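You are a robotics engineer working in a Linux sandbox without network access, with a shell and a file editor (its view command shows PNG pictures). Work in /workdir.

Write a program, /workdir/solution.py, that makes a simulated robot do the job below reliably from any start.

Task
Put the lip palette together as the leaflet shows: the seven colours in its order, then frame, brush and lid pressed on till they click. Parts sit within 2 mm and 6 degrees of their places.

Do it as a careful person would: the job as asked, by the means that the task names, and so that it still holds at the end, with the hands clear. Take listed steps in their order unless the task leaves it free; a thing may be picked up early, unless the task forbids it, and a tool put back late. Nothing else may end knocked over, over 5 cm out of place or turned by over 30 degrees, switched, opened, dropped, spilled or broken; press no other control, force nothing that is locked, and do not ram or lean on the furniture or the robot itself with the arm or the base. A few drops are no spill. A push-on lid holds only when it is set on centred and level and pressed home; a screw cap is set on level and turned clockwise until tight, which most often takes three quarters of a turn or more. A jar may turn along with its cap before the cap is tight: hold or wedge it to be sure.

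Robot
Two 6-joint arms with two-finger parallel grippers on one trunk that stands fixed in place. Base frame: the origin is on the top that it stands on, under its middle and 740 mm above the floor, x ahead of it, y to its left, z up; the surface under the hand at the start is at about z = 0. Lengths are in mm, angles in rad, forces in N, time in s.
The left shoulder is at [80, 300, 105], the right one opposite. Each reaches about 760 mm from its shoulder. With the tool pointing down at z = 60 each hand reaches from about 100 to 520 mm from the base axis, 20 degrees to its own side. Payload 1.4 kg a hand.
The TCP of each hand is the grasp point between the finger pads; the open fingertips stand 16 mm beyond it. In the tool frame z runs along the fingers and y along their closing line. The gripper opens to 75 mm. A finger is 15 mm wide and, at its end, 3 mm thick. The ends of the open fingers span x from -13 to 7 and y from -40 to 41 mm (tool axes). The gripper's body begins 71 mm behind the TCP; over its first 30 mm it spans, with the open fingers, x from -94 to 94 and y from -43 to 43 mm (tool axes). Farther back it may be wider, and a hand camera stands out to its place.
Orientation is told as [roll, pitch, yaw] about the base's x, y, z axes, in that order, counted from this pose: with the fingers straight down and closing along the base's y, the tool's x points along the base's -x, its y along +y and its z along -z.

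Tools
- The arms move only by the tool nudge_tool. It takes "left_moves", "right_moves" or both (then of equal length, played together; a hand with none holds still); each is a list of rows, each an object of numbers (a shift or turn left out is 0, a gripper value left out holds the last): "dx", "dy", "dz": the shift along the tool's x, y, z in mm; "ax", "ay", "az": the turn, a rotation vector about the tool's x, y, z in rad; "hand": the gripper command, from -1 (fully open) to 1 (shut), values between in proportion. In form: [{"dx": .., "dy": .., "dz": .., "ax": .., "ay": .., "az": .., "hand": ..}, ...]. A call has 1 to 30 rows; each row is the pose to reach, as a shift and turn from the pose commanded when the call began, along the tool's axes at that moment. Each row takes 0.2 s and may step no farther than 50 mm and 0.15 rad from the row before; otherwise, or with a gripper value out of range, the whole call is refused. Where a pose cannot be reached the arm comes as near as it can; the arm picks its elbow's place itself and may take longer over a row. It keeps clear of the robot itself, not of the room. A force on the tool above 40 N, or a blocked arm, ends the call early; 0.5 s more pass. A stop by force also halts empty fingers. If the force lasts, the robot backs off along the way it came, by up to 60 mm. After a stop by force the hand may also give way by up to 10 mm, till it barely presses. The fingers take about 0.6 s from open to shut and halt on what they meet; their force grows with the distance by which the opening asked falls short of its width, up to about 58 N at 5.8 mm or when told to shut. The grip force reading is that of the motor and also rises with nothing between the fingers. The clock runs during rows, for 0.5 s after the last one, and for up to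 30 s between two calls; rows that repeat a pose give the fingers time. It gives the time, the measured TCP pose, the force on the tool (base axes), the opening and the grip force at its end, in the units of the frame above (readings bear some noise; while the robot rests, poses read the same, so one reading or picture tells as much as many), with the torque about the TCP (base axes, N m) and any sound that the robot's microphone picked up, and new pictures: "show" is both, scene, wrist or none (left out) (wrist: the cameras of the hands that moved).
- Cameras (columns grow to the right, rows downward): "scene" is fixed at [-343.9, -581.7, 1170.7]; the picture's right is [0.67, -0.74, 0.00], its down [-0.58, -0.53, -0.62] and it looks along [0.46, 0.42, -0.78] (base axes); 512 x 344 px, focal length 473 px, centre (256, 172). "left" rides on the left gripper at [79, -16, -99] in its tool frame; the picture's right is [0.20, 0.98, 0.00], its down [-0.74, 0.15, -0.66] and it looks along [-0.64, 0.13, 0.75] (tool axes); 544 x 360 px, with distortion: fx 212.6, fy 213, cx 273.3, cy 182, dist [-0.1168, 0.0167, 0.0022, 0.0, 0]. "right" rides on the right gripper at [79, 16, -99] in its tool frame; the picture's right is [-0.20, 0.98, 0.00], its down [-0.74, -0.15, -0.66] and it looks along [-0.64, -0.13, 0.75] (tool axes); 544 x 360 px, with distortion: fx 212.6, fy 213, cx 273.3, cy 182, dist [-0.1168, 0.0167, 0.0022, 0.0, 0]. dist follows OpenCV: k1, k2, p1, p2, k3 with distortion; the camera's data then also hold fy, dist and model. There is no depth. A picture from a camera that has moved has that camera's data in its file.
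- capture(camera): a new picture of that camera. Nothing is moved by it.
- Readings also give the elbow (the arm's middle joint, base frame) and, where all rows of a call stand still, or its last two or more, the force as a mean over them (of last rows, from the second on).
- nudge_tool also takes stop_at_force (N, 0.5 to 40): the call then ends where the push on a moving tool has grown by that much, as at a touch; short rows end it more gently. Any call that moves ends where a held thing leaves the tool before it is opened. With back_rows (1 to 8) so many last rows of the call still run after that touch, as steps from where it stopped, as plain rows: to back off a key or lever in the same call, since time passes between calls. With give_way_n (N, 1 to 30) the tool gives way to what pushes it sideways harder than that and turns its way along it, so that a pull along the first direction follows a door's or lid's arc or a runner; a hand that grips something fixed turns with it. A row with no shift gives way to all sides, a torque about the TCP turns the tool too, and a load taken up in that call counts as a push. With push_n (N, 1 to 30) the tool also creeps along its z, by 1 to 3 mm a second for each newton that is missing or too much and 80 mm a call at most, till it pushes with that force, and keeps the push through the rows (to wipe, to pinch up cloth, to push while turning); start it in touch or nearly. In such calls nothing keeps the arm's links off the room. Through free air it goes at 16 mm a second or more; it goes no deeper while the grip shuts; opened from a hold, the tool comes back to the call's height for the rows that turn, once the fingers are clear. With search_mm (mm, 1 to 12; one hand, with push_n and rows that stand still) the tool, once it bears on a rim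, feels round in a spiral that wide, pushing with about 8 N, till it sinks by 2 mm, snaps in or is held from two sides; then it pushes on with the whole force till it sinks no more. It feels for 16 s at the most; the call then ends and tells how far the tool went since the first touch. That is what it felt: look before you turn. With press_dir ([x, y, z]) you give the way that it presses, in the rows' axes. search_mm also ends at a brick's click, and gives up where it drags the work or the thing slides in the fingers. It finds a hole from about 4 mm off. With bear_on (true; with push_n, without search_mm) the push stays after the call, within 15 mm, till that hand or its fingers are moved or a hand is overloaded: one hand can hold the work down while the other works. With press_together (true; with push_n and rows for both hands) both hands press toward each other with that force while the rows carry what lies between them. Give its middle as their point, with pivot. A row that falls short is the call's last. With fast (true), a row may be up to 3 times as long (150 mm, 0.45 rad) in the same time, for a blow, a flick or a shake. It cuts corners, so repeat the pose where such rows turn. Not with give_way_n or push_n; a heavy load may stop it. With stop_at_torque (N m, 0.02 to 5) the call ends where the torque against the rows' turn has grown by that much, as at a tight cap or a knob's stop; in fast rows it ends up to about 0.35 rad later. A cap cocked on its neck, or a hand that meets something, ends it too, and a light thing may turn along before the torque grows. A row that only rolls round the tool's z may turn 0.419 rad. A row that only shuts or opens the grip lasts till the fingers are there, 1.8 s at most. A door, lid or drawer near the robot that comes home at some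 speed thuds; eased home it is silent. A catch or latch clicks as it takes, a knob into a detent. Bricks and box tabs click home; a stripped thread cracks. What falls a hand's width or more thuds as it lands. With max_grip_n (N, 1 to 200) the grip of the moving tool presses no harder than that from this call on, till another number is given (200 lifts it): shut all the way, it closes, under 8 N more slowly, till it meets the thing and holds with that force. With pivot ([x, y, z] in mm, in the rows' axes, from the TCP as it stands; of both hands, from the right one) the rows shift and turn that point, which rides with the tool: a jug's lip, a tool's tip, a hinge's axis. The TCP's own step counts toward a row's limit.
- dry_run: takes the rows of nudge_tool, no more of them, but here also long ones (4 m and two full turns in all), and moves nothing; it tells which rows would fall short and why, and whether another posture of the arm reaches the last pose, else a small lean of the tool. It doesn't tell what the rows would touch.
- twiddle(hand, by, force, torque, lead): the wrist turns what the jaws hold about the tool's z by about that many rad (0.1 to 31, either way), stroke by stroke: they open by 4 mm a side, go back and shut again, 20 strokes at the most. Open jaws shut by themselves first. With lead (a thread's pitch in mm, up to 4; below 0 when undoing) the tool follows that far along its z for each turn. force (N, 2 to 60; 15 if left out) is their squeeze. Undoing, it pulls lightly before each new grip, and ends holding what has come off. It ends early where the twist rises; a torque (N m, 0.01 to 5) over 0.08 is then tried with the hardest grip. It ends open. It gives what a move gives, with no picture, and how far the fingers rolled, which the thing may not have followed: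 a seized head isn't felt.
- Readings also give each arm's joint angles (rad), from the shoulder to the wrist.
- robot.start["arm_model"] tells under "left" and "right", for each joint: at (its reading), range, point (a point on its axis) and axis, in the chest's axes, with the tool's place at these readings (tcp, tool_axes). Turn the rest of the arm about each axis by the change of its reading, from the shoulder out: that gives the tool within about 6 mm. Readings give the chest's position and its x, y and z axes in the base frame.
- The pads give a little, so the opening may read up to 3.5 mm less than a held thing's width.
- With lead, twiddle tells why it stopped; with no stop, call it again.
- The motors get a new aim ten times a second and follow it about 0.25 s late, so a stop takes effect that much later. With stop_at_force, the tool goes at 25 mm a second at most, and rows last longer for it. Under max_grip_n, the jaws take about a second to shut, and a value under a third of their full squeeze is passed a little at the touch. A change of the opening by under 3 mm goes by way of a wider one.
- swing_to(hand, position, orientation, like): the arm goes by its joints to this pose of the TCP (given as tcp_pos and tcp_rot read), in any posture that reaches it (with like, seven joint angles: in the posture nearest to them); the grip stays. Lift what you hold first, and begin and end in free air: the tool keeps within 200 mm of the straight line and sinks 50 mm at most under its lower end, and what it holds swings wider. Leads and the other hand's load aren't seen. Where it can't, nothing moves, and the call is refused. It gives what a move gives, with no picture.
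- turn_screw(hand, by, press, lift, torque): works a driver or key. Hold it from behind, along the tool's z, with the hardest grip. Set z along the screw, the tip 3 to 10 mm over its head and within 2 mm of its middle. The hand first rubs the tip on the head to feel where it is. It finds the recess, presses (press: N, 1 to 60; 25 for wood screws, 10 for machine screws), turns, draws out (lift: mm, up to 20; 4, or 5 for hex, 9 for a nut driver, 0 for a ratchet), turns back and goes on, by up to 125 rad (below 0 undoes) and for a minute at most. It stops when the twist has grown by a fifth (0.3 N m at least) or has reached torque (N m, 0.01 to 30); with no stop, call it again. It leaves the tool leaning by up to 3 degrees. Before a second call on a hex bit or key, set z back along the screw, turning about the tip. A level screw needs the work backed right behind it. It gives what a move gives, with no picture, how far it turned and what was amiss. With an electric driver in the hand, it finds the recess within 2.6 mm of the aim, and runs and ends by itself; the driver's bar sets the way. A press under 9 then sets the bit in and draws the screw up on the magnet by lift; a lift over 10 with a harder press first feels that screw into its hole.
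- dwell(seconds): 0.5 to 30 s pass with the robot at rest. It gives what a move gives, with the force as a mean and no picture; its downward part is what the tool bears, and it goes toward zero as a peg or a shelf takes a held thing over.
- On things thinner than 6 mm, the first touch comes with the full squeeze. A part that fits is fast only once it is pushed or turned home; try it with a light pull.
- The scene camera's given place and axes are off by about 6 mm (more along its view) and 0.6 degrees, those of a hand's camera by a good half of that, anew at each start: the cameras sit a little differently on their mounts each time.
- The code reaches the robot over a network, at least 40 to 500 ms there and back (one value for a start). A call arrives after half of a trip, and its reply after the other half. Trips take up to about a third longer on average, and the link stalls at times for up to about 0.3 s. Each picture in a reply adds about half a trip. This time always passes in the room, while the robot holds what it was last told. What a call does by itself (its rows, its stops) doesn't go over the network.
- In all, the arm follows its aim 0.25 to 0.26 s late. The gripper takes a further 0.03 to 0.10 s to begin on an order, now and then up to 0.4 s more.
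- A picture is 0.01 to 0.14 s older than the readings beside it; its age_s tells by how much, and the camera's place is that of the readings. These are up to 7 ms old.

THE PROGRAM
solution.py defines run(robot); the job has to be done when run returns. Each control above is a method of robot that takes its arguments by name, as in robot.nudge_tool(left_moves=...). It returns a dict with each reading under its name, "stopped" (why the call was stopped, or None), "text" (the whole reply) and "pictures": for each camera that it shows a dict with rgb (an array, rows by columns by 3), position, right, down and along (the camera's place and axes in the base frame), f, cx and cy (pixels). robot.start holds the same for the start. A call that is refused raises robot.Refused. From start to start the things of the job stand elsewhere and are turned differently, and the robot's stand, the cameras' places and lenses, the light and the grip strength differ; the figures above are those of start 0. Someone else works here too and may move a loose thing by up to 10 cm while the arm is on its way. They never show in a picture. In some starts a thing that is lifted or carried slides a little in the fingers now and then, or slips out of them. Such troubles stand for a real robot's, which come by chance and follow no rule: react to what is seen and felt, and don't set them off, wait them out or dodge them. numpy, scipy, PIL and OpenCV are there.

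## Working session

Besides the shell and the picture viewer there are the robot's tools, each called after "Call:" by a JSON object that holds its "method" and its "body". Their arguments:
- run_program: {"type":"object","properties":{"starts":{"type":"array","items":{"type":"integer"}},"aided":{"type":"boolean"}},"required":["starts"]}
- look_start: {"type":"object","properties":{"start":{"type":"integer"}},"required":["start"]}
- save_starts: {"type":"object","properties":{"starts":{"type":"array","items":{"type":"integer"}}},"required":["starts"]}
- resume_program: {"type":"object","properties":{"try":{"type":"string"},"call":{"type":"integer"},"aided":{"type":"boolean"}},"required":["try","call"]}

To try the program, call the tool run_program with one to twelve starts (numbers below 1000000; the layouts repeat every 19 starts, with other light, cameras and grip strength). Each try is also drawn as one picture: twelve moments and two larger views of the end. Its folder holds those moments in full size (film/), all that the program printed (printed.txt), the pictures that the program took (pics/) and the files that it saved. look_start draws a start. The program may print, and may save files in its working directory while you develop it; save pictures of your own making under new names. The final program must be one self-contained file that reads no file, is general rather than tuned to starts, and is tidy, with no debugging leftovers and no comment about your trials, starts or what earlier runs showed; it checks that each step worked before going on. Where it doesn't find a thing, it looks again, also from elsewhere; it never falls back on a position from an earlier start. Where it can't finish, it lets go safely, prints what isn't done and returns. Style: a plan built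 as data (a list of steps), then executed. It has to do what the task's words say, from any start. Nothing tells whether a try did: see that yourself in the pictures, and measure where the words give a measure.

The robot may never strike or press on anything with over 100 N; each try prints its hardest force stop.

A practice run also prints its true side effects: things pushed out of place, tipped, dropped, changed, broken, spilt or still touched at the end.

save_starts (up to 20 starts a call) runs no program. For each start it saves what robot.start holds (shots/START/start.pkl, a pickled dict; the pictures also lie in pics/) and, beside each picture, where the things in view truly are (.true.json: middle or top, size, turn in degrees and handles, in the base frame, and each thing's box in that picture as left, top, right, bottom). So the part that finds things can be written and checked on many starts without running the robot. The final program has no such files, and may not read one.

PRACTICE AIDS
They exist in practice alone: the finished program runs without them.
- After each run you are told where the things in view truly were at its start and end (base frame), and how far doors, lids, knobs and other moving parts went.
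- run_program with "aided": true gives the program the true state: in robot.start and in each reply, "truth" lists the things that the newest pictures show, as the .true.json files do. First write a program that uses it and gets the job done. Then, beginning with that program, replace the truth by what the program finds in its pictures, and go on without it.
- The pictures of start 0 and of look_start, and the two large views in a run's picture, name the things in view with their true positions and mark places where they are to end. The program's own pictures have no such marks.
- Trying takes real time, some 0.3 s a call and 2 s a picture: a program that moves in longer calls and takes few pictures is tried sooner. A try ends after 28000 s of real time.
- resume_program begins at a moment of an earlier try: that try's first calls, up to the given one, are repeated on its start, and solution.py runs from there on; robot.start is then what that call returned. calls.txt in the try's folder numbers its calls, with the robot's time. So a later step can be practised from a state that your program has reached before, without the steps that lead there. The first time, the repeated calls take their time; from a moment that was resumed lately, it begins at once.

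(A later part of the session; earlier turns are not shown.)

```bash
cd /workdir && cat src/50_plan.py src/55_eyes.py
```

```text
# ---------------------------------------------------------------- grips and ways

Grip = namedtuple("Grip", "tool width cost")
Take = namedtuple("Take", "cost arm grip goal")
# How high over a part's foot the fingertips end, and how far off its middle they take it.
GRIP_PLACES = {"frame": (3.0, 22), "lid": (4.0, 22), "brush": (-3.0, 0), **dict.fromkeys(COLOURS, (5.3, 0))}
LEANS = (0, -0.12, 0.12, -0.24, 0.24, -0.36, 0.36, -0.5, 0.48, 0.6)
FINGER_END = np.array([[6.5, 0, 15.5], [-5, 0, 15.5]])
FINGER_ROOM = 15.0
REGRIP_COST = 5.0
NEAR_BODY = 210


def grips(thing, seating=False):
    """Ways to hold a part, or only those that can seat it: the tool's pose in the part's axes."""
    tip, offset = GRIP_PLACES[thing.name]
    every_way = thing.name in COLOURS and not seating
    for quarter, twist, lean in product(range(0, 4, 1 if every_way else 2),
                                        (0, -0.25, 0.25, -0.5, 0.5) if every_way else (0,), LEANS):
        tool = tool_pose(0, 0, 0, 0, lean)
        ends = apply(tool, FINGER_END)
        tool[:3, 3] = (-offset - ends[:, 0].mean(), 0, tip - ends[:, 2].min())
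        tool = flat(yaw=quarter * np.pi / 2 + twist) @ tool
        yield Grip(tool, 2 * np.abs(tool[:2, 1]) @ thing.shape.half, (lean / 0.3) ** 2 + 10 * abs(twist))


def can_seat(tool):
    """Whether a tool at this pose in a part's axes closes across the case when it seats the part."""
    return abs(tool[1, 1]) > 0.99


def hand_points(arm, opening):
    finger = np.r_[list(product((6.5, 0, -6), (0, 3), [15.5])), np.linspace((-10, 2, 11), (-57, 3, -44), 12),
                   np.linspace((6.5, 4, 9), (6.5, 8, -12), 4), [[6.5, 16, -33], [6.5, 25, -54]]]
    finger = finger + (0, opening / 2, 0)
    body = chain(product(np.linspace(-94, 6, 6), np.linspace(-43, 43, 5), [-71]),
                 product((-94, -76), np.linspace(-30, 30, 5), [-52]),
                 product((60, 94), arm.camera_side * np.array([-5, 37]), (-75, -120)),
                 product((-90, 0), (-45, 45), (-110, -160, -230)))
    return np.r_[finger, finger * (1, -1, 1), list(body)]


def foot_points(shape):
    xs, ys = (np.linspace(-half, half, int(half / 7) + 2) for half in shape.half)
    return np.array(list(product(xs, ys, [shape.bulk[0][0][2]])))


def clearances(world, frames, points, ignore=()):
    """For each of the frames, how far its points keep from the table, the robot and the things."""
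    spots = np.einsum("nij,pj->npi", frames[:, :3, :3], points) + frames[:, None, :3, 3]
    gaps = np.minimum(spots[..., 2] + 5, np.linalg.norm(spots[..., :2], axis=-1) - 62)
    for arm in set(world.slots) - set(ignore):
        away = spots - (*arm.points[0, :2], 0)
        column = np.maximum(np.linalg.norm(away[..., :2], axis=-1) - 40, away[..., 2] - 150)
        gaps = np.minimum(gaps, np.minimum(column, box_distance(away, (-36, -100, 0), (36, 100, 5))))
    for thing in set(world.known()) - set(ignore):
        if thing.parent not in ignore:
            inside, bulk = apply(inverse(world.where(thing)), spots), np.array(thing.shape.bulk)
            near = ((inside > bulk.min((0, 1)) - 10) & (inside < bulk.max((0, 1)) + 10)).all(-1)
            for low, high in bulk:
                gaps[near] = np.minimum(gaps[near], box_distance(inside[near], low, high))
    return gaps.min(1)


def reach_costs(world, arm, tools, least=0.04):
    """What it costs the arm to come down to these tool poses; infinite where it cannot."""
    ways = (tools, raised(tools, 12), tools @ flat(z=-18))
    slack = np.min([arm.slack(world.joints_for(arm, frames)) for frames in ways], 0)
    return np.where(slack > least, 3 * np.clip(1 - slack / 0.25, 0, 1) ** 2, np.inf)


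def tool_costs(world, arm, tools, width, ignore, least=0.04):
    """What reach and crowding cost at these tool poses, with a part that wide between the fingers."""
    costs = reach_costs(world, arm, tools, least)
    hopeful = costs < np.inf
    if hopeful.any():
        gaps = clearances(world, tools[hopeful], hand_points(arm, min(width + FINGER_ROOM, 75)), ignore)
        costs[hopeful] += np.where(gaps > -2, 4 * np.clip(1 - gaps / 5, 0, None) ** 2, np.inf)
    return costs


def seat_costs(world, thing, arm, grip, goals):
    """What it costs to bring a part, held so, to each of these poses in the case."""
    if not can_seat(grip.tool):
        return np.full(len(goals), np.inf)
    return grip.cost + tool_costs(world, arm, goals @ grip.tool, grip.width, (thing, world.things["case"]))


def seating_takes(world, thing, goals):
    """All ways to hold a part over its goals, the cheapest first."""
    options = [Take(cost, arm, grip, goal) for arm, grip in product(world.slots, grips(thing, True))
               for goal, cost in zip(goals, seat_costs(world, thing, arm, grip, goals)) if cost < np.inf]
    return sorted(options, key=lambda take: take.cost)


def takes(world, thing, goals):
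    """All ways to take a part up, the cheapest first. Those without a goal need a new grip later."""
    start, options = world.where(thing)[None], []
    regrip = REGRIP_COST + min((take.cost for take in seating_takes(world, thing, goals)), default=np.inf)
    for arm, grip in product(world.slots, grips(thing)):
        cost = grip.cost + tool_costs(world, arm, start @ grip.tool, grip.width, (thing,))[0]
        cost += sum(4 * np.exp(-(np.linalg.norm(step_between(grip.tool, tool)[3:]) / 0.3) ** 2)
                    for other, tool in thing.failed_grips if other is arm)
        if cost < np.inf:
            ends = [*zip(seat_costs(world, thing, arm, grip, goals), goals), (regrip, None)]
            options += [Take(cost + end, arm, grip, goal) for end, goal in ends if end < np.inf]
    return sorted(options, key=lambda take: take.cost)


def onward_costs(world, thing, spots, goals):
    """What it will cost to bring a part from each of these spots to one of its goals."""
    costs = np.full(len(spots), 30.0)
    for take in seating_takes(world, thing, goals):
        hopeful = costs > take.cost + take.grip.cost
        there = tool_costs(world, take.arm, spots[hopeful] @ take.grip.tool, take.grip.width, (thing,))
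        costs[hopeful] = np.minimum(costs[hopeful], take.cost + take.grip.cost + there)
    return costs


def body_distance(world, frames):
    """How far frames are from the nearest of the arms' bases and the trunk."""
    feet = [(0, 0)] + [arm.points[0, :2] for arm in world.slots]
    return np.linalg.norm(frames[..., None, :2, 3] - np.array(feet), axis=-1).min(-1)


def free_spots(world, thing):
    """Poses on the bare table or a tray's floor with room for the part and the fingers round it."""
    trays = [inverse(world.where(tray)) for tray in world.known() if tray.name in TRAYS]
    spots = []
    for x, y in product(range(140, 461, 40), range(-440, 441, 40)):
        on_tray = any(np.abs(apply(back, (x, y, 0))[:2]).max() < 120 for back in trays)
        height = TRAY_FLOOR * on_tray - thing.shape.bulk[0][0][2]
        spots += [flat(x, y, height, yaw) for yaw in np.arange(8) * np.pi / 8]
    points = foot_points(thing.shape)
    points[:, :2] *= 1 + 16 / thing.shape.half
    spots = np.array(spots)
    spots = spots[(clearances(world, spots, points, (thing,)) > 3.5) & (body_distance(world, spots) > 170)]
    return np.r_[spots, spots @ flat(yaw=np.pi)]
# ---------------------------------------------------------------- finding things

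Sighting = namedtuple("Sighting", "worth view fit frame")
WORK_AREA = (40, -520), (560, 760)
SEARCH_SLACK = np.diag([0.7, 0.7, 0.7, 0.003, 0.003, 0.003]) ** 2
BRUSH_HEIGHTS = (3.7, 14.0)
IN_HANDS_SHADE = 165
PAN_TOP = grid(np.linspace(-6, 6, 5), np.linspace(-10, 10, 7), 14)
# How far a held thing may creep between two pictures, and how far it may slide.
CREEP, SLIDE = (0.1, 0.1, 0.6, 0, 0.005, 0), (0.8, 0.8, 5, 0.02, 0.1, 0.02)
PAN_SLIDE = (0.6, 0.6, 5, 0.01, 0.01, 0.01)


def convincing(fit, least=0.45):
    return fit is not None and fit.count >= 14 and fit.quality >= least and fit.merit >= 3


def beats(rival, fit):
    return fit is None or rival.merit > 1.15 * fit.merit + 3


def off_colour(view, thing, fit):
    """How much the colour of what was fitted speaks against its being this thing."""
    if thing.parent is not None:
        return 0
    if thing.shape.reddish is not None:
        colours, shown = view.colours(fit.pose, thing.shape.reddish)
        return 30 * (shown.sum() > 3 and np.median(colours[shown][:, 1]) < 0.45)
    if thing.name not in COLOURS or np.linalg.norm(fit.pose[:3, 3]) < IN_HANDS_SHADE:
        return 0
    colours, shown = view.colours(fit.pose, PAN_TOP)
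    if shown.sum() < 6:
        return 10
    costs = colour_costs(np.median(colours[shown], 0))
    return costs[thing.name] + 3 * (costs[thing.name] - min(costs.values()))


def shows_pan(view, frame, colour):
    """Whether the top of a pan of that colour shows at a pose given in the camera's axes."""
    colours, shown = view.colours(frame, PAN_TOP)
    if shown.mean() < 0.8 or np.linalg.norm(frame[:3, 3]) > 300:
        return False
    costs = colour_costs(np.median(colours[shown], 0))
    return (colours[shown][:, 1] > 0.42).mean() > 0.85 and costs[colour] < min(min(costs.values()) + 2, 30)


class Eyes:
    """Turns pictures into knowledge of the world."""

    def __init__(self, world):
        self.world, self.calibrated = world, set()

    def take(self, arm, picture):
        """Makes a View; an arm's first one also tells how its camera sits toward its fingers."""
        view, world = View(picture, arm, arm.joints, arm.width), self.world
        if arm not in self.calibrated:
            hand = world.tool(arm, arm.joints)
            guess, _, covariance = world.expect(view, hand)
            fit = view.locate(finger_shape(arm.camera_side, arm.width), guess, covariance)
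            if convincing(fit):
                world.take_in(view, hand, fit)
                self.calibrated.add(arm)
        view.hide_gripper(world.expect(view, world.tool(arm, arm.joints))[0])
        return view

    def camera(self, view):
        self.world.moved(view.arm, view.joints)
        return self.world.camera(view.arm, view.joints)[0]

    def fit(self, view, thing, slack=SEARCH_SLACK):
        """Fits a thing round where it is believed to be. Gives the Fit and how unexpected it is."""
        world = self.world
        guess, _, covariance = world.expect(view, world.place(thing))
        if np.linalg.norm(guess[:3, 3]) > 270 + thing.shape.half.max():
            return None, np.inf
        fit = view.locate(thing.shape, guess, covariance + slack, world.blockers(view, thing))
        if not convincing(fit, 0.38 if thing.parent else thing.shape.least - 0.07) or off_colour(view, thing, fit) > 25:
            return fit, np.inf
        miss = step_between(guess, fit.pose) + fit.step
        return fit, miss @ np.linalg.solve(covariance + fit.covariance, miss)

    def track(self, view, thing):
        """The thing's Fit if the picture bears out where it is believed to be, else None."""
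        fit, surprise = self.fit(view, thing)
        if surprise >= 25 and fit is not None and fit.count >= 14:
            view.missed.add(thing)
        return fit if surprise < 25 else None

    def follow(self, view, things):
        self.camera(view)
        for thing in things:
            fit = None if thing in view.seen else self.track(view, thing)
            if fit is not None:
                self.accept(view, thing, fit)

    def accept(self, view, thing, fit):
        self.world.take_in(view, self.world.place(thing), fit)
        view.seen.add(thing)
        view.missed.discard(thing)

    def footing(self, thing, frame):
        """The height of a thing that lies at this place, and how unsure its height and tilt are."""
        height, sure = 0.0, True
        foot = apply(frame, foot_points(thing.shape) * (0.8, 0.8, 1))
        for other in self.world.known() if thing.name not in TRAYS + ("leaflet",) else ():
            if other is not thing and other.name in TRAYS + ("case",):
                over = (np.abs(apply(inverse(self.world.where(other)), foot)[:, :2]) < other.shape.half).all(1)
                if over.any():
                    height = max(height, TRAY_FLOOR if other.name in TRAYS else 0.5 * other.shape.height + 5)
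                    sure = sure and other.name in TRAYS and over.all()
        if thing.name == "brush":
            return height + np.mean(BRUSH_HEIGHTS), 6.0, 0.002 if sure else 0.06
        return (height, 0.4, 0.002) if sure else (height, 5.0, 0.1)

    def possible(self, view, thing, near, frame):
        """Whether the thing may lie there: in the work area, near its old place, not where another is."""
        point = frame[:2, 3]
        if (point < WORK_AREA[0]).any() or (point > WORK_AREA[1]).any():
            return False
        if near is not None and np.linalg.norm(point - near[:2]) > 160:
            return False
        for other in set(self.world.known()) - view.missed - {thing}:
            on_tray = (other.name in TRAYS) != (thing.name in TRAYS) and thing.name != "leaflet"
            on_case = other.name == "case" and near is not None
            if not (on_tray or on_case or other.parent):
                relative = inverse(frame) @ self.world.where(other)
                if thing.shape.covers(relative) or other.shape.covers(inverse(relative)):
                    return False
        return True

    def try_place(self, view, thing, frame):
        """Fits the thing at a place that this very picture suggested."""
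        world = self.world
        height, unsure, tilt = self.footing(thing, frame)
        eye = self.camera(view)[:3, 3]
        frame = pose(frame[:3, :3], eye + (frame[:3, 3] - eye) * (height - eye[2]) / (frame[2, 3] - eye[2]))
        guess, _, covariance = world.expect(view, (frame, np.zeros((6, world.size))))
        ray, kept = inverse(guess)[:3, 3], np.diag([0.0, 0, 0, 1, 1, 0])
        kept[:3, 2] = ray / ray[2]
        covariance = kept @ (covariance + np.diag([0, 0, unsure, tilt, tilt, 0]) ** 2) @ kept.T
        along = 3 + thing.shape.half / 25
        covariance += np.diag([*along, 0.3, 0.002, 0.002, thing.shape.yaw_doubt]) ** 2
        fit = view.locate(thing.shape, guess, covariance, world.blockers(view, thing))
        if not convincing(fit, thing.shape.least):
            return None
        level = np.linalg.inv(np.linalg.inv(fit.covariance)[np.ix_((0, 1, 5), (0, 1, 5))])
        return fit if np.diag(level)[:2].max() < 3.0 ** 2 else None

    def search(self, views, thing, near=None):
        """The best sighting of the thing in these pictures, or None."""
        height, sightings = {"brush": 12, "frame": 3, "lid": 3}.get(thing.name, 0), []
        found = [lead for view in views for lead in leads(view, self.camera(view), thing, height,
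                                                          partial(self.possible, view, thing, near))]
        found.sort(key=lambda lead: -lead.score)
        for lead, mistake in product(found[:3 + len(views) // 3], thing.shape.mistakes):
            fit = self.try_place(lead.view, thing, lead.frame @ mistake)
            if fit is not None and off_colour(lead.view, thing, fit) < 18:
                sightings.append(Sighting(fit.merit - off_colour(lead.view, thing, fit), lead.view, fit,
                                          self.camera(lead.view) @ fit.pose))

        def backing(one):
            alike = [other for other in sightings if np.linalg.norm((other.frame - one.frame)[:2, 3]) < 9]
            views = {other.view: max(other.worth, 0) for other in sorted(alike, key=lambda other: other.worth)}
            return one.worth + sum(worth for view, worth in views.items() if view is not one.view) / 2

        return max(sightings, key=backing, default=None)

    def adopt(self, thing, sighting):
        """Believes a sighting, whatever was known of the thing before."""
        frame = self.camera(sighting.view) @ sighting.fit.pose
        height, unsure, tilt = self.footing(thing, frame)
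        self.world.put(thing, flat(*frame[:2, 3], height, yaw_of(frame)), (60, 60, unsure, tilt, tilt, 0.5))
        self.accept(sighting.view, thing, sighting.fit)

    def discover(self, views, things, near=None):
        """Searches the pictures for those of the things whose places are not known."""
        for thing in things:
            sighting = self.search(views, thing, near) if thing.pose is None else None
            if sighting is not None:
                self.adopt(thing, sighting)
                for view in views:
                    self.follow(view, [thing])

    def confirm(self, view, thing):
        """Whether a lying thing shows in the picture, where it was or, having been moved, nearby."""
        fit, rival = self.track(view, thing), self.search([view], thing, self.world.where(thing)[:3, 3])
        if rival is not None and beats(rival.fit, fit):
            self.adopt(thing, rival)
        elif fit is not None:
            self.accept(view, thing, fit)
        return thing in view.seen

    def follow_held(self, view, thing):
        """Takes in how a held thing sits in the fingers; it may have slid."""
        self.camera(view)
        self.world.loosen(thing, CREEP)
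        slide = np.array(PAN_SLIDE if thing.name in COLOURS else SLIDE)
        fit, surprise = self.fit(view, thing)
        rival, rival_surprise = self.fit(view, thing, np.diag(slide) ** 2 + SEARCH_SLACK)
        if rival_surprise < np.inf and (surprise == np.inf or beats(rival, fit)):
            fit, surprise = rival, rival_surprise
        if surprise < np.inf:
            self.world.loosen(thing, slide * (surprise > 9))
            self.accept(view, thing, fit)
```

```bash
cd /workdir && cat src/60_rig.py; cat dbg.py
```

```text
# ---------------------------------------------------------------- moving and looking

# A fading shake of the joints, in senses that hardly move the tool, lets them settle despite friction.
SHAKE = np.array([1, 1, -1.2, 1, 1, 1]) / 1000
PARK = (210, 590, 130, 1.57, 0)


class Trouble(Exception):
    """Something did not go as planned; the step has to look and plan again."""


class Unreachable(Trouble):
    """The arm has no way to a pose, and has not moved."""


def require(condition, complaint, kind=Trouble):
    if not condition:
        raise kind(complaint)


def shaken(path):
    sizes = [11] * len(path) + [12, 10, 8, 6, 0]
    return [joints + SHAKE * size * (-1) ** i
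            for i, (joints, size) in enumerate(zip(path + path[-1:] * 5, sizes))]


def joint_line(start, end):
    return list(np.linspace(start, end, 2 + int(np.abs(end - start).max() / 0.06))[1:])


def mirrored(arm, x, y, z, yaw, pitch):
    return tool_pose(x, arm.side * y, z, arm.side * yaw, pitch)


def outward(arm, frame, distance):
    """The frame moved straight away from the arm's base."""
    return flat(*distance * unit(frame[:2, 3] - arm.points[0, :2])) @ frame


def outside(arm, frame):
    """The frame moved as far outward as the hand needs to turn freely."""
    return outward(arm, frame, max(0, NEAR_BODY - np.linalg.norm(frame[:2, 3] - arm.points[0, :2])))


def carried(tool):
    """Where the tool goes to lift a part from that pose."""
    return backed(raised(tool, 8), 18)


class Rig:
    """Moves the arms through the world as it is known, and keeps that knowledge up to date."""

    def __init__(self, robot):
        self.robot = robot
        self.arms = [Arm(robot.start, name) for name in ("left", "right")]
        self.world = World(self.arms)
        self.eyes, self.heard = Eyes(self.world), ""

    def tool(self, arm):
        return self.world.tool(arm, arm.joints)[0]

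    def held(self, arm):
        return next((thing for thing in self.world.known() if thing.parent is arm), None)

    def note(self, arm, reply):
        arm.note(reply)
        self.world.moved(arm, arm.joints)
        self.heard += " ".join(line for line in reply["text"].splitlines() if "heard" in line)

    def play(self, arm, path, picture=False, **options):
        """Runs through the joint rows; if asked, gives the View from where they end."""
        if len(path) > 30:
            self.play(arm, path[:30], **options)
            return self.play(arm, path[30:], picture, **options)
        options[arm.name + "_moves"] = arm.rows(path)
        reply = self.robot.nudge_tool(**options, show="wrist" if picture else "none")
        self.note(arm, reply)
        arm.aim = path[-1]
        if reply["stopped"] or "short by" in reply["text"] or np.abs(arm.joints - arm.aim).max() > 0.2:
            arm.aim, arm.astray = arm.joints, True
            raise Trouble(f"the {arm.name} arm did not get there: {reply['stopped'] or 'out of reach'}")
        return self.eyes.take(arm, reply["pictures"][arm.name]) if picture else None

    def align(self, arm):
        """Makes the commanded pose known again, by commanding it outright."""
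        frame = arm.forward(arm.aim)[0]
        angles = Rotation.from_matrix(frame[:3, :3] @ TOOL_DOWN).as_euler("xyz")
        with suppress(self.robot.Refused):
            self.note(arm, self.robot.swing_to(
                hand=arm.name, position=frame[:3, 3].tolist(), orientation=angles.tolist(),
                like=np.insert(arm.aim, 2, 0).tolist()))
            arm.astray = False

    def reachable(self, arm, target):
        """Joint angles for the target, with the tool leaning outward as far as it has to."""
        axis = np.cross(unit(np.r_[target[:2, 3] - arm.points[0, :2], 0]), (0, 0, 1))
        for lean in np.arange(0, 0.5, 0.02):
            leaning = pose(turn(lean * axis) @ target[:3, :3], target[:3, 3])
            joints = self.world.joints_for(arm, leaning)
            if arm.slack(joints) > 0.02:
                return joints
        raise Unreachable(f"the {arm.name} arm cannot reach {target[:3, 3].round()}")

    def allows(self, arm, tool, spare=8):
        """Whether the robot's own body leaves the arm room to work at that tool pose, and some to spare."""
        if body_distance(self.world, tool) > NEAR_BODY:
            return True
        self.make_room(arm)
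        tools = [outward(arm, frame, -spare) for frame in (backed(tool, 45), tool, carried(tool))]
        with suppress(Unreachable, self.robot.Refused):
            lead = np.linspace(arm.aim, self.reachable(arm, outside(arm, tools[0])), 12)
            path = [*lead, *(self.reachable(arm, frame) for frame in tools)]
            answer = self.robot.dry_run(**{arm.name + "_moves": arm.rows(path)})["text"]
            return all(int(row) <= len(lead) for row in re.findall(r"\d+", answer.split("(")[0]))
        return False

    def line(self, arm, target, stride=20):
        start = self.world.tool(arm, arm.aim)[0]
        step = step_between(start, target)
        count = 1 + int(max(np.linalg.norm(step[:3]) / stride, np.linalg.norm(step[3:]) / 0.08))
        return [self.reachable(arm, shifted(start, step * (i + 1) / count)) for i in range(count)]

    def move(self, arm, target, picture=False, stride=10):
        """Goes straight to the target and settles there."""
        return self.play(arm, shaken(self.line(arm, target, stride)), picture)

    def grip(self, arm, opening, **options):
        arm.opening = opening
        self.play(arm, [arm.aim] * (4 if opening else 8), **options)

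    def travel(self, arm, target, picture=False):
        """Lifts, crosses the table as low as is safe, and comes down to the target."""
        self.make_room(arm)
        return self.cross(arm, target, picture)

    def make_room(self, arm):
        for other in self.arms:
            if other is not arm and not other.parked:
                self.park(other)

    def park(self, arm):
        self.cross(arm, mirrored(arm, *PARK))
        arm.parked = True

    def cross(self, arm, target, picture=False):
        thing, start, arm.parked = self.held(arm), self.world.tool(arm, arm.aim)[0], False
        points = hand_points(arm, arm.width if thing else 75)
        points = np.r_[points, apply(thing.pose, foot_points(thing.shape))] if thing else points

        def lifted(frame, height):
            return raised(frame, max(0, height - apply(frame, points)[:, 2].min()))

        ways, ends = [], (start, outside(arm, start), outside(arm, target), target)
        for height, radius in product((30, 42, 60, 90), (None, 320, 250)):
            with suppress(Trouble):
                stops = [self.reachable(arm, lifted(frame, height)) for frame in ends]
                if radius:
                    middle = self.world.tool(arm, np.mean(stops[1:3], 0))[0]
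                    middle[:2, 3] = arm.points[0, :2] + radius * unit(middle[:2, 3] - arm.points[0, :2])
                    stops.insert(2, self.reachable(arm, lifted(middle, height)))
                path = stops[:1] + sum(map(joint_line, stops, stops[1:]), [])
                frames = np.array([self.world.tool(arm, joints)[0] for joints in path])
                gap = min(clearances(self.world, frames, points, (arm,)).min(), 9)
                ways.append((gap, -len(ways), frames[0], path))
                if gap >= 9:
                    break
        require(ways, f"the {arm.name} arm has no way to {target[:3, 3].round()}", Unreachable)
        gap, _, top, path = max(ways)
        require(gap > -2, f"the {arm.name} arm has no free way to {target[:3, 3].round()}", Unreachable)
        rise = self.line(arm, top)
        if arm.astray:
            self.play(arm, rise)
            self.align(arm)
            rise = []
        path = rise + path[1:] + joint_line(path[-1], self.reachable(arm, target))
        return self.play(arm, path[:-1] + shaken(path[-1:]), picture)
# development wrapper: logs calls, fits and (aided) truth; never feeds truth to the program
import pickle,time,traceback
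np.set_printoptions(precision=1,suppress=True,linewidth=220)
TN={'palette case':'case','palette frame':'frame','lip brush':'brush','clear palette lid':'lid','cover tray':'first tray','refill tray':'second tray','palette leaflet':'leaflet',**{c+' colour pan':c for c in COLOURS}}
def tposes(tr):
    T={TN[t['name']]:flat(*t['centre'][:2],t['centre'][2] if 'brush' in t['name'] else t['foot_top_z'][0],np.radians(t['yaw'])) for t in tr if t['name'] in TN}
    return T
OUT=open('out.txt','w')
import builtins
def pr(*a): builtins.print(*a,file=OUT,flush=True)
COUNT_DRY=True
class Spy:
    def __init__(s,r,n=0): s.r=r;s.start=r.start;s.Refused=r.Refused;s.log=[r.start]+[{}]*n;s.truth={};s.fresh=set();s.take(r.start)
    def take(s,r):
        s.fresh=set()
        for t in r.get('truth',[]):
            if t['name'] in TN: s.truth[TN[t['name']]]=t;s.fresh.add(TN[t['name']])
    def __getattr__(s,n):
        def f(**k):
            r=getattr(s.r,n)(**k)
            if n=='dry_run': s.log.append(dict(call=(n,k),text=r['text'])) if COUNT_DRY else 0;return r
            s.log.append(dict(r,call=(n,k)));s.take(r);return r
        return f
class DEyes(Eyes):
    def kind(s,t): return t.name=='case' and (t.shape is FRAMED_CASE or set(s.job.filled))
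    def take(s,a,p):
        v=super().take(a,p);v.i=len(s.job.robot.log)-1;v.rec=s.job.robot.log[-1].setdefault('fits',[]) if v.i else [];s.job.robot.log[-1]['toolcam']=s.world.expect(v,s.world.tool(a,a.joints))[0];return v
    def fit(s,v,t,*k):
        guess=s.world.expect(v,s.world.place(t))[0];g,m=super().fit(v,t,*k)
        if g and g.count>=14 and (not k or m>=25):
            if not k: v.rec.append((t.name,s.kind(t),g.pose,guess,m<25))
            if m>=25 or t.name==s.job.focus or t.name=='case': s.job.fits.append('%s%s:%.2f/%d%s%s'%('~' if k else '' if m<25 else '!',t.name[:3],g.quality,g.count,'/m%.0f'%m if 8<m<1e9 else '','/c%.0f'%off_colour(v,t,g) if off_colour(v,t,g)>8 else ''))
        return g,m
    def follow_held(s,v,t):
        old=t.pose;super().follow_held(v,t);d=step_between(old,t.pose)
        if np.linalg.norm(d[:3])>.8 or np.linalg.norm(d[3:])>.02: s.job.fits.append('SLID%s'%np.r_[d[:3],np.degrees(d[3:])])
    def adopt(s,t,g):
        old=s.world.where(t)[:3,3] if t.pose is not None else None
        super().adopt(t,g);g.view.rec.append((t.name,s.kind(t),g.fit.pose,g.fit.pose,True));pr('   ADOPT',t.name,'v',g.view.i,'q%.2f n%d m%.0f'%(g.fit.quality,g.fit.count,g.fit.merit),old,'->',s.world.where(t)[:3,3],np.degrees(yaw_of(s.world.where(t))).round(),s.job.robot.truth.get(t.name,{}).get('centre'),s.job.robot.truth.get(t.name,{}).get('yaw'))
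class DJob(Job):
    def __init__(s,r):
        super().__init__(r);s.eyes=DEyes(s.world);s.eyes.job=s;s.fits=[];s.focus=None;s.pending=None
    def flush(s):
        if s.pending: pr(s.pending,*s.fits,s.cmp());s.pending=None;s.fits=[]
    def cmp(s):
        raw=s.robot.truth;T=tposes(raw.values());W=s.world;n=s.focus
        if n not in T or 'case' not in T: return ''
        o='| T'+('' if n in s.robot.fresh else '?')+' %s %d t%d'%(T[n][:3,3].astype(int),raw[n]['yaw'],raw[n]['tilt']);t=W.things[n]
        c=inverse(T['case'])@T[n];near=np.linalg.norm(c[:2,3])<130
        if near: o+=' inC %s'%c[:2,3]
        if t.pose is not None:
            e=W.where(t)
            if near and s.case.pose is not None: ec=inverse(W.where(s.case))@e;o+=' dC %s %.1f'%(ec[:3,3]-c[:3,3],np.degrees(wrap(yaw_of(ec)-yaw_of(c),np.pi)))
            else: o+=' d %s %.1f'%(e[:3,3]-T[n][:3,3],np.degrees(wrap(yaw_of(e)-yaw_of(T[n]),np.pi)))
        return o
    def note(s,a,r):
        super().note(a,r);n,k=s.robot.log[-1]['call']
        s.pending=' '.join(map(str,[len(s.robot.log)-1,a.name[0],n[:2]+('P' if r.get('pictures') else ''),s.tool(a)[:3,3],'Fz%.0f'%a.force[2],'w%.0f'%a.width,'STOP '+r['stopped'][:110] if r['stopped'] else '',*[l[:150] for l in r['text'].split('\n') if not l.startswith(('left_','right_','time','chest','stopped')) and 'joints allow' not in l and l]]))
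    def play(s,*a,**k): s.flush();return super().play(*a,**k)
    def align(s,*a,**k): s.flush();return super().align(*a,**k)
    def fetch(s,t,seats): s.flush();s.focus=t.name;return super().fetch(t,seats)
    def pick(s,t,a,g): s.flush();pr('   PICK',t.name,a.name,'lean %.2f'%(np.pi-tilt_of(g.tool)),'w %.1f'%g.width);return super().pick(t,a,g)
    def allows(s,a,t,*k):
        r=super().allows(a,t,*k)
        if body_distance(s.world,t)<=NEAR_BODY: s.flush();pr('   ALLOWS',a.name,t[:3,3],'lean %.2f'%(np.pi-tilt_of(t)),k,r)
        return r
    def set_down(s,t,p): s.flush();pr('   SETDOWN',p[:3,3]);return super().set_down(t,p)
    def over_seat(s,t,seat): r=super().over_seat(t,seat);s.fits.append('OVER%.1f'%r);return r
    def check_pans(s): s.flush();s.focus='all';return super().check_pans()
    def state(s):
        W=s.world
        return dict(start=s.robot.start,n=len(s.robot.log)-1,cov=W.covariance.copy(),order=s.order,filled=s.filled,framed=s.case.shape is FRAMED_CASE,last={t.name:p for t,p in s.last_seen.items()},things={t.name:(t.pose,t.parent and t.parent.name) for t in W.known()},**{a.name:(a.aim,a.opening,a.astray,a.parked,W.errors[a].copy(),W.joints[a]) for a in s.arms})
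    @classmethod
    def load(cls,robot,d):
        sp=Spy(robot,d['n']);sp.start=sp.log[0]=d['start'];s=cls(sp);W=s.world;W.covariance=d['cov'];par={None:None,**{a.name:a for a in s.arms},**W.things};s.order=d['order'];s.eyes.calibrated=set(s.arms)
        s.last_seen={W.things[n]:p for n,p in d['last'].items()}
        s.fill(d.get('filled',set()))
        if d['framed']: s.case.shape=FRAMED_CASE
        for a in s.arms: a.aim,a.opening,a.astray,a.parked,W.errors[a],W.joints[a]=d[a.name];a.note(robot.start)
        for n,(p,q) in d['things'].items(): W.things[n].pose=p;W.things[n].parent=par[q]
        return s
import builtins
def print(*a): JOB.flush();pr('>>',*a);builtins.print(*a)
def run(robot):
    global JOB
    first=0
    if RESUME: first=RESUME[1];job=DJob.load(robot,pickle.load(open('/workdir/runs/%s/states.pkl'%RESUME[0],'rb'))[first])
    else: job=DJob(Spy(robot))
    JOB=job;S={};t0=time.time()
    try:
        for i,step in enumerate(PLAN):
            if i<first or i in SKIP: continue
            job.flush();S[i]=job.state();pr('== step',i,step,'after call',len(job.robot.log)-1,'t%.0f'%(time.time()-t0),job.order if i==2 else '')
            if not carry_out(job,*step): job.give_up();print('Not done:',step);break
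        else: print('The palette is put together.')
    except Exception: pr(traceback.format_exc());raise
    finally:
        job.flush();pr('end t%.0f'%(time.time()-t0));pickle.dump(S,open('states.pkl','wb'))
        for r in job.robot.log:
            for p in r.get('pictures',{}).values(): p['rgb']=np.asarray(p['rgb'],np.uint8)
        pickle.dump(job.robot.log,open('log.pkl','wb'))
```

```bash
cd /workdir && cat src/70_job.py
```

```text
# ---------------------------------------------------------------- the job

# Places of the left tool (x, y, z, yaw, pitch) from which its camera takes in its half of the table.
TOUR = [(330, 280, 140, 0, 0), (330, 90, 130, -0.2, -0.25), (260, -10, 130, -1.4, 0), (260, 150, 140, -1.57, 0),
        (260, 330, 140, -1.4, 0), (260, 470, 140, 1.4, 0), PARK]
SECOND_TOUR = [(250, 180, 135, -0.5, 0), (190, 100, 130, -1.9, 0), (340, 130, 125, -1.2, 0), (240, 300, 135, 0, 0),
               (330, 400, 130, 0.5, 0), (200, 380, 130, 1.7, 0), (200, 230, 130, -1.8, 0), (300, 540, 125, 1.1, 0),
               (150, 560, 130, 1.7, 0)]
COVER_SEATS = {"frame": flat(0, 0, 5)[None], "brush": either_way(0, -17.5, 24), "lid": either_way(0, 0, 15)}
# Where to try a part again, in the case's axes, when it has not gone in.
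SECOND_TRIES = {"brush": [(0, 0), (2.5, 0), (-2.5, 0), (0, 1.5), (0, -1.5), (5, 0), (-5, 0)],
                None: [(0, 0), (0, 0), (2, 0), (-2, 0), (0, 2), (0, -2)]}
ATTEMPTS = 9
EMPTY_WIDTH = 3.0


def pan_seats(well):
    return either_way(well_x(well), WELL_Y, 5)


class Job(Rig):
    """The steps of the job. Each may be called again after a Trouble, and goes on from what it finds."""

    def __init__(self, robot):
        super().__init__(robot)
        self.things, self.case = self.world.things, self.world.things["case"]
        self.views, self.order, self.last_seen, self.filled = [], None, {}, set()

    # ------------------------------------------------------------ looking

    def tour(self, places):
        return [(arm, mirrored(arm, *place)) for arm in self.arms for place in places
                if arm.side > 0 or place[1] < 450]

    def vantages(self, point):
        """Tool poses from which a hand camera has that point of the table in full view."""
        arms = sorted(self.arms, key=lambda arm: np.linalg.norm(point[:2] - arm.points[0, :2]))
        for arm, swing in product(arms, (0, 1.1, -1.1)):
            away = point[:2] - arm.points[0, :2]
            yaw = np.arctan2(away[1], away[0]) + swing
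            away = away - 25 * np.array([np.cos(yaw), np.sin(yaw)])
            if np.linalg.norm(away) < 560:
                spot = arm.points[0, :2] + unit(away) * np.clip(np.linalg.norm(away), 170, 350)
                yield arm, tool_pose(*spot, 120, yaw)

    def landmarks(self, view, *but):
        """Follows the things that lie about, which keeps the arm's errors known."""
        self.eyes.follow(view, [thing for thing in self.world.known()
                                if thing not in but and thing.parent is None])

    def glance(self, arm, target):
        """A picture from that tool pose, or None if the arm cannot get there."""
        try:
            view = self.travel(arm, target, True)
        except Unreachable:
            return None
        self.landmarks(view)
        return view

    def forget(self, thing):
        self.last_seen[thing] = self.world.where(thing)[:3, 3]
        thing.pose = thing.parent = None
        thing.failed_grips.clear()

    def seek(self, thing):
        """Looks for a thing whose place is not known: round its last place, then all over."""
        near = self.last_seen.get(thing)
        rounds = [(self.vantages(near), near)] if near is not None else []
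        for places, centre in rounds + [(self.tour(SECOND_TOUR), None), (self.tour(TOUR), None)]:
            for arm, target in places:
                if thing.pose is not None:
                    return
                view = self.glance(arm, target)
                self.eyes.discover([view] if view else [], [thing], centre)
        require(thing.pose is not None, f"the {thing.name} is nowhere to be seen")

    def sight(self, view, thing, *but):
        """Makes sure of a lying thing's place in a picture. Gives how far it has been moved."""
        before = self.world.where(thing)
        self.landmarks(view, thing, *but)
        if not self.eyes.confirm(view, thing):
            self.forget(thing)
            raise Trouble(f"the {thing.name} is not where it was")
        ends = [apply(frame, foot_points(thing.shape)[[0, -1]]) for frame in (before, self.world.where(thing))]
        return np.linalg.norm(ends[0] - ends[1], axis=1).max()

    # ------------------------------------------------------------ handling

    def holds(self, thing):
        """Whether the fingers round a thing are as far apart as it is wide."""
        width = 2 * np.abs(thing.pose[1, :2]) @ thing.shape.half
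        return abs(thing.parent.width + 1 - width) < 3.5

    def check_hold(self, view, thing):
        require(view.width > EMPTY_WIDTH, f"the {thing.name} has left the fingers")
        self.eyes.follow_held(view, thing)

    def pick(self, thing, arm, grip):
        def above(height):
            return backed(self.world.where(thing) @ grip.tool, height)

        arm.opening = 75
        thing.failed_grips.append((arm, grip.tool))
        moved = self.sight(self.travel(arm, above(45), True), thing) > 20
        if not moved:
            arm.opening = min(grip.width + FINGER_ROOM, 75)
            view = self.move(arm, above(min(thing.shape.height - GRIP_PLACES[thing.name][0] + 7, 18)), True)
            moved = self.sight(view, thing) > 12
        if moved:
            thing.failed_grips.clear()
            raise Trouble(f"the {thing.name} has been moved")
        self.move(arm, above(0), stride=4)
        require(self.tool(arm)[2, 3] < above(3.5)[2, 3], f"the fingers did not get down round the {thing.name}")
        self.grip(arm, 0, max_grip_n=25 if thing.name in COLOURS else 40)
        self.world.gripped(thing, arm)
        if not self.holds(thing):
            self.world.hand_over(thing, None, (3, 3, 0, 0, 0, 0.1))
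            raise Trouble(f"the fingers did not take the {thing.name}")
        thing.failed_grips.clear()
        view = self.move(arm, carried(self.tool(arm)), True)
        self.check_hold(view, thing)
        self.landmarks(view)

    def let_go(self, arm):
        """Opens the fingers, lifts them clear, and gives the picture from there."""
        self.grip(arm, min(arm.width + 13, 75))
        return self.move(arm, raised(self.tool(arm), 28), True)

    def set_down(self, thing, spot):
        arm = thing.parent
        view = self.travel(arm, raised(spot @ inverse(thing.pose), 24), True)
        self.landmarks(view)
        self.check_hold(view, thing)
        self.move(arm, raised(spot @ inverse(thing.pose), -5), stride=3)
        self.world.hand_over(thing, None, (1.5, 1.5, 3, 0.1, 0.1, 0.04))
        self.world.rest(thing, spot[2, 3], 0.5)
        self.sight(self.let_go(arm), thing)

    def choose_take(self, thing, goals):
        start = self.world.where(thing)
        for spare, take in product((8, 0), takes(self.world, thing, goals)[:60]):
            places = [start] if take.goal is None else [start, take.goal]
            if all(self.allows(take.arm, place @ take.grip.tool, spare) for place in places):
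                return take
        raise Trouble(f"no hand can take the {thing.name}")

    def choose_goal(self, thing, goals, ignore=(), extra_costs=0):
        """The index of the best goal to which the arm can bring the thing that it holds, or None."""
        arm, tools = thing.parent, goals @ inverse(thing.pose)
        costs = tool_costs(self.world, arm, tools, arm.width, (thing, *ignore), 0.01) + extra_costs
        return next((i for i in np.argsort(costs) if costs[i] < np.inf and self.allows(arm, tools[i], 0)), None)

    def fetch(self, thing, seats):
        """Gets the thing into a hand that can bring it to one of its seats, and gives that seat."""
        for _ in range(4):
            self.seek(self.case)
            fit_to_seat = True
            if thing.parent is None:
                self.seek(thing)
                take = self.choose_take(thing, self.world.where(self.case) @ seats)
                self.pick(thing, take.arm, take.grip)
                fit_to_seat = take.goal is not None
            if fit_to_seat and self.holds(thing) and can_seat(thing.pose) and self.world.doubt(thing) < 1.5:
                index = self.choose_goal(thing, self.world.where(self.case) @ seats, [self.case])
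                if index is not None:
                    return seats[index]
            self.put_aside(thing, seats)
        raise Trouble(f"the {thing.name} cannot be brought to the case")

    def put_aside(self, thing, seats=None):
        """Sets a held thing down on a free spot nearby; given its seats, on one that is handy for them."""
        spots = free_spots(self.world, thing)
        costs = np.linalg.norm(spots[:, :2, 3] - self.world.where(thing)[:2, 3], axis=1) / 300
        if seats is not None:
            costs += onward_costs(self.world, thing, spots, self.world.where(self.case) @ seats)
        index = self.choose_goal(thing, spots, (), costs)
        require(index is not None, f"there is no place to put the {thing.name} down")
        self.set_down(thing, spots[index])

    def over(self, thing, seat, height, x=0.0, y=0.0):
        """The tool pose that holds the thing so far over its seat, shifted along the case's axes."""
        return self.world.where(self.case) @ flat(x, y, height) @ seat @ inverse(thing.pose)

    def over_seat(self, thing, seat):
        """How high the thing is over its seat."""
        return self.world.where(thing)[2, 3] - (self.world.where(self.case) @ seat)[2, 3]

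    def aim(self, view, thing):
        """Takes in a picture of the case from the hand that holds the thing."""
        self.check_hold(view, thing)
        require(self.holds(thing), f"the {thing.name} sits badly in the fingers")
        require(self.sight(view, self.case) < 15, "the case has been moved")

    # ------------------------------------------------------------ steps

    def survey(self):
        """Finds all the things."""
        views = [self.eyes.take(arm, self.robot.start["pictures"][arm.name]) for arm in self.arms if not self.views]
        self.views += views
        self.views += filter(None, (self.glance(arm, target) for arm, target in self.tour(TOUR)))
        things = [self.things[name] for name in (*TRAYS, "case", "frame", "leaflet", "brush", "lid", *COLOURS)]
        self.eyes.discover(self.views, things)
        for arm in self.arms:
            self.world.moved(arm, arm.joints)
        for thing in things[len(TRAYS):]:
            self.seek(thing)

    def read_leaflet(self):
        """Reads the order of the colours."""
        leaflet = self.things["leaflet"]
        drawing = apply(self.world.where(leaflet), (150, 30, 0))
        places = [(arm, tool_pose(*(drawing[:2] - (back, aside)), 115, np.arctan2(aside, back + 80), -0.25))
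                  for (back, aside), arm in product(((190, 0), (220, 90), (220, -90), (250, 0)),
                                                    self.arms[::1 if drawing[1] > 0 else -1])]
        for view in chain(self.views, (self.glance(*place) for place in places)):
            if view is not None:
                self.order = read_order(view, self.world.expect(view, self.world.place(leaflet))[0] @ PAGE)
            if self.order:
                return
        self.forget(leaflet)
        self.seek(leaflet)
        raise Trouble("the leaflet is not legible")

    def lay(self, well):
        """Lays into a well the pan that the leaflet shows there."""
        pan, views = self.things[self.order[well]], []
        if well not in self.filled:
            arm = self.lower_into_well(pan, pan_seats(well))
            self.forget(pan)
            self.fill(self.filled | {well})
            views.append(self.let_go(arm))
        self.check_wells({well}, views)

    def lower_into_well(self, pan, seats):
        """Lowers a pan till its height tells that it is in, and gives the arm that holds it."""
        seat = self.fetch(pan, seats)
        arm = pan.parent
        self.aim(self.travel(arm, self.over(pan, seat, 24), True), pan)
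        for x, y in SECOND_TRIES[None]:
            self.aim(self.move(arm, self.over(pan, seat, 9, x, y), True), pan)
            for depth in (2.5, 7.5):
                self.move(arm, self.over(pan, seat, -depth, x, y), stride=3)
                if self.over_seat(pan, seat) > 1.2 - depth:
                    break
            if self.over_seat(pan, seat) < 2 and self.holds(pan):
                return arm
        self.put_aside(pan, seats)
        raise Trouble(f"the {pan.name} pan does not go into its well")

    def fill(self, wells):
        """From now on the pans in these wells count as part of the case."""
        self.filled, self.case.shape = wells, case_shape(wells)

    def check_wells(self, wells, views=()):
        """Makes sure that each of these wells shows its colour; one that does not counts as empty."""
        self.seek(self.case)
        middle = apply(self.world.where(self.case), (well_x(np.mean(list(wells))), WELL_Y, 0))
        for view in chain(views, islice(filter(None, starmap(self.glance, self.vantages(middle))), 3)):
            if self.case not in view.seen:
                self.sight(view, self.case)
            case = self.world.expect(view, self.world.place(self.case))[0]
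            wells = {well for well in wells if not shows_pan(view, case @ pan_seats(well)[0], self.order[well])}
            if not wells:
                return
        self.fill(self.filled - wells)
        raise Trouble(f"the {self.order[min(wells)]} pan does not sit in its well")

    def check_pans(self):
        """Looks the row of pans over before it is covered."""
        for well in sorted(set(range(7)) - self.filled):
            self.lay(well)
        self.check_wells(self.filled)

    def press_on(self, name):
        """Sets the frame, the brush or the lid on the case and presses till it clicks."""
        thing = self.things[name]
        seat = self.fetch(thing, COVER_SEATS[name])
        arm = thing.parent
        for x, y in SECOND_TRIES.get(name, SECOND_TRIES[None]):
            aside = min((-62, 62), key=lambda y: reach_costs(self.world, arm, self.over(thing, seat, 20, 0, y)))
            aside = 0 if name == "brush" else aside
            self.aim(self.travel(arm, self.over(thing, seat, 26, 0, aside), True), thing)
            self.aim(self.move(arm, self.over(thing, seat, 20 if aside else 10, 0, aside), True), thing)
            if aside:
                self.check_hold(self.move(arm, self.over(thing, seat, 20, x, y), True), thing)
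            self.heard = ""
            for depth in (2, 7, 13, 19, 25):
                self.move(arm, self.over(thing, seat, -depth, x, y), stride=3)
                if "snap" in self.heard or "click" in self.heard:
                    return self.leave_on(thing)
            self.move(arm, self.over(thing, seat, 20, x, y))
        raise Trouble(f"the {name} does not click home")

    def leave_on(self, thing):
        """Lets go of a part that has clicked home; from now on it counts as part of the case."""
        arm, self.case.shape = thing.parent, FRAMED_CASE
        self.forget(thing)
        self.world.loosen(self.case, (1.5, 1.5, 0, 0, 0, 0.01))
        with suppress(Trouble):
            self.move(arm, self.tool(arm))
            self.grip(arm, min(arm.width + 14, 75))
            self.move(arm, raised(self.tool(arm), 30))

    def withdraw(self):
        """Takes the hands clear."""
        for arm in self.arms:
            arm.opening = 75
            if not arm.parked:
                self.park(arm)

    def recover(self):
        """After a Trouble: notes what has left the fingers, and lifts the hands."""
        for arm in self.arms:
            thing = self.held(arm)
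            if thing is not None and arm.width <= EMPTY_WIDTH:
                self.forget(thing)
            with suppress(Trouble):
                if self.held(arm) is None and arm.width < 70:
                    self.grip(arm, max(arm.opening, min(arm.width + 14, 75)))
                if self.tool(arm)[2, 3] < 60:
                    self.play(arm, self.line(arm, backed(raised(self.tool(arm), 10), 25), 8))

    def give_up(self):
        for arm in self.arms:
            with suppress(Trouble):
                if self.held(arm) is not None:
                    self.put_aside(self.held(arm))
        with suppress(Trouble):
            self.withdraw()


PLAN = [("survey",), ("read_leaflet",), *(("lay", well) for well in range(7)), ("check_pans",),
        *(("press_on", name) for name in ("frame", "brush", "lid")), ("withdraw",)]


def carry_out(job, action, *arguments):
    for _ in range(ATTEMPTS):
        try:
            getattr(job, action)(*arguments)
            return True
        except Trouble as trouble:
            print(f"{action}: {trouble}")
            job.recover()
    return False


def run(robot):
    job = Job(robot)
    for index, step in enumerate(PLAN):
        if not carry_out(job, *step):
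            job.give_up()
            print("Not done:", ", ".join(" ".join(map(str, step)) for step in PLAN[index:]))
            return
    print("The palette is put together.")
```

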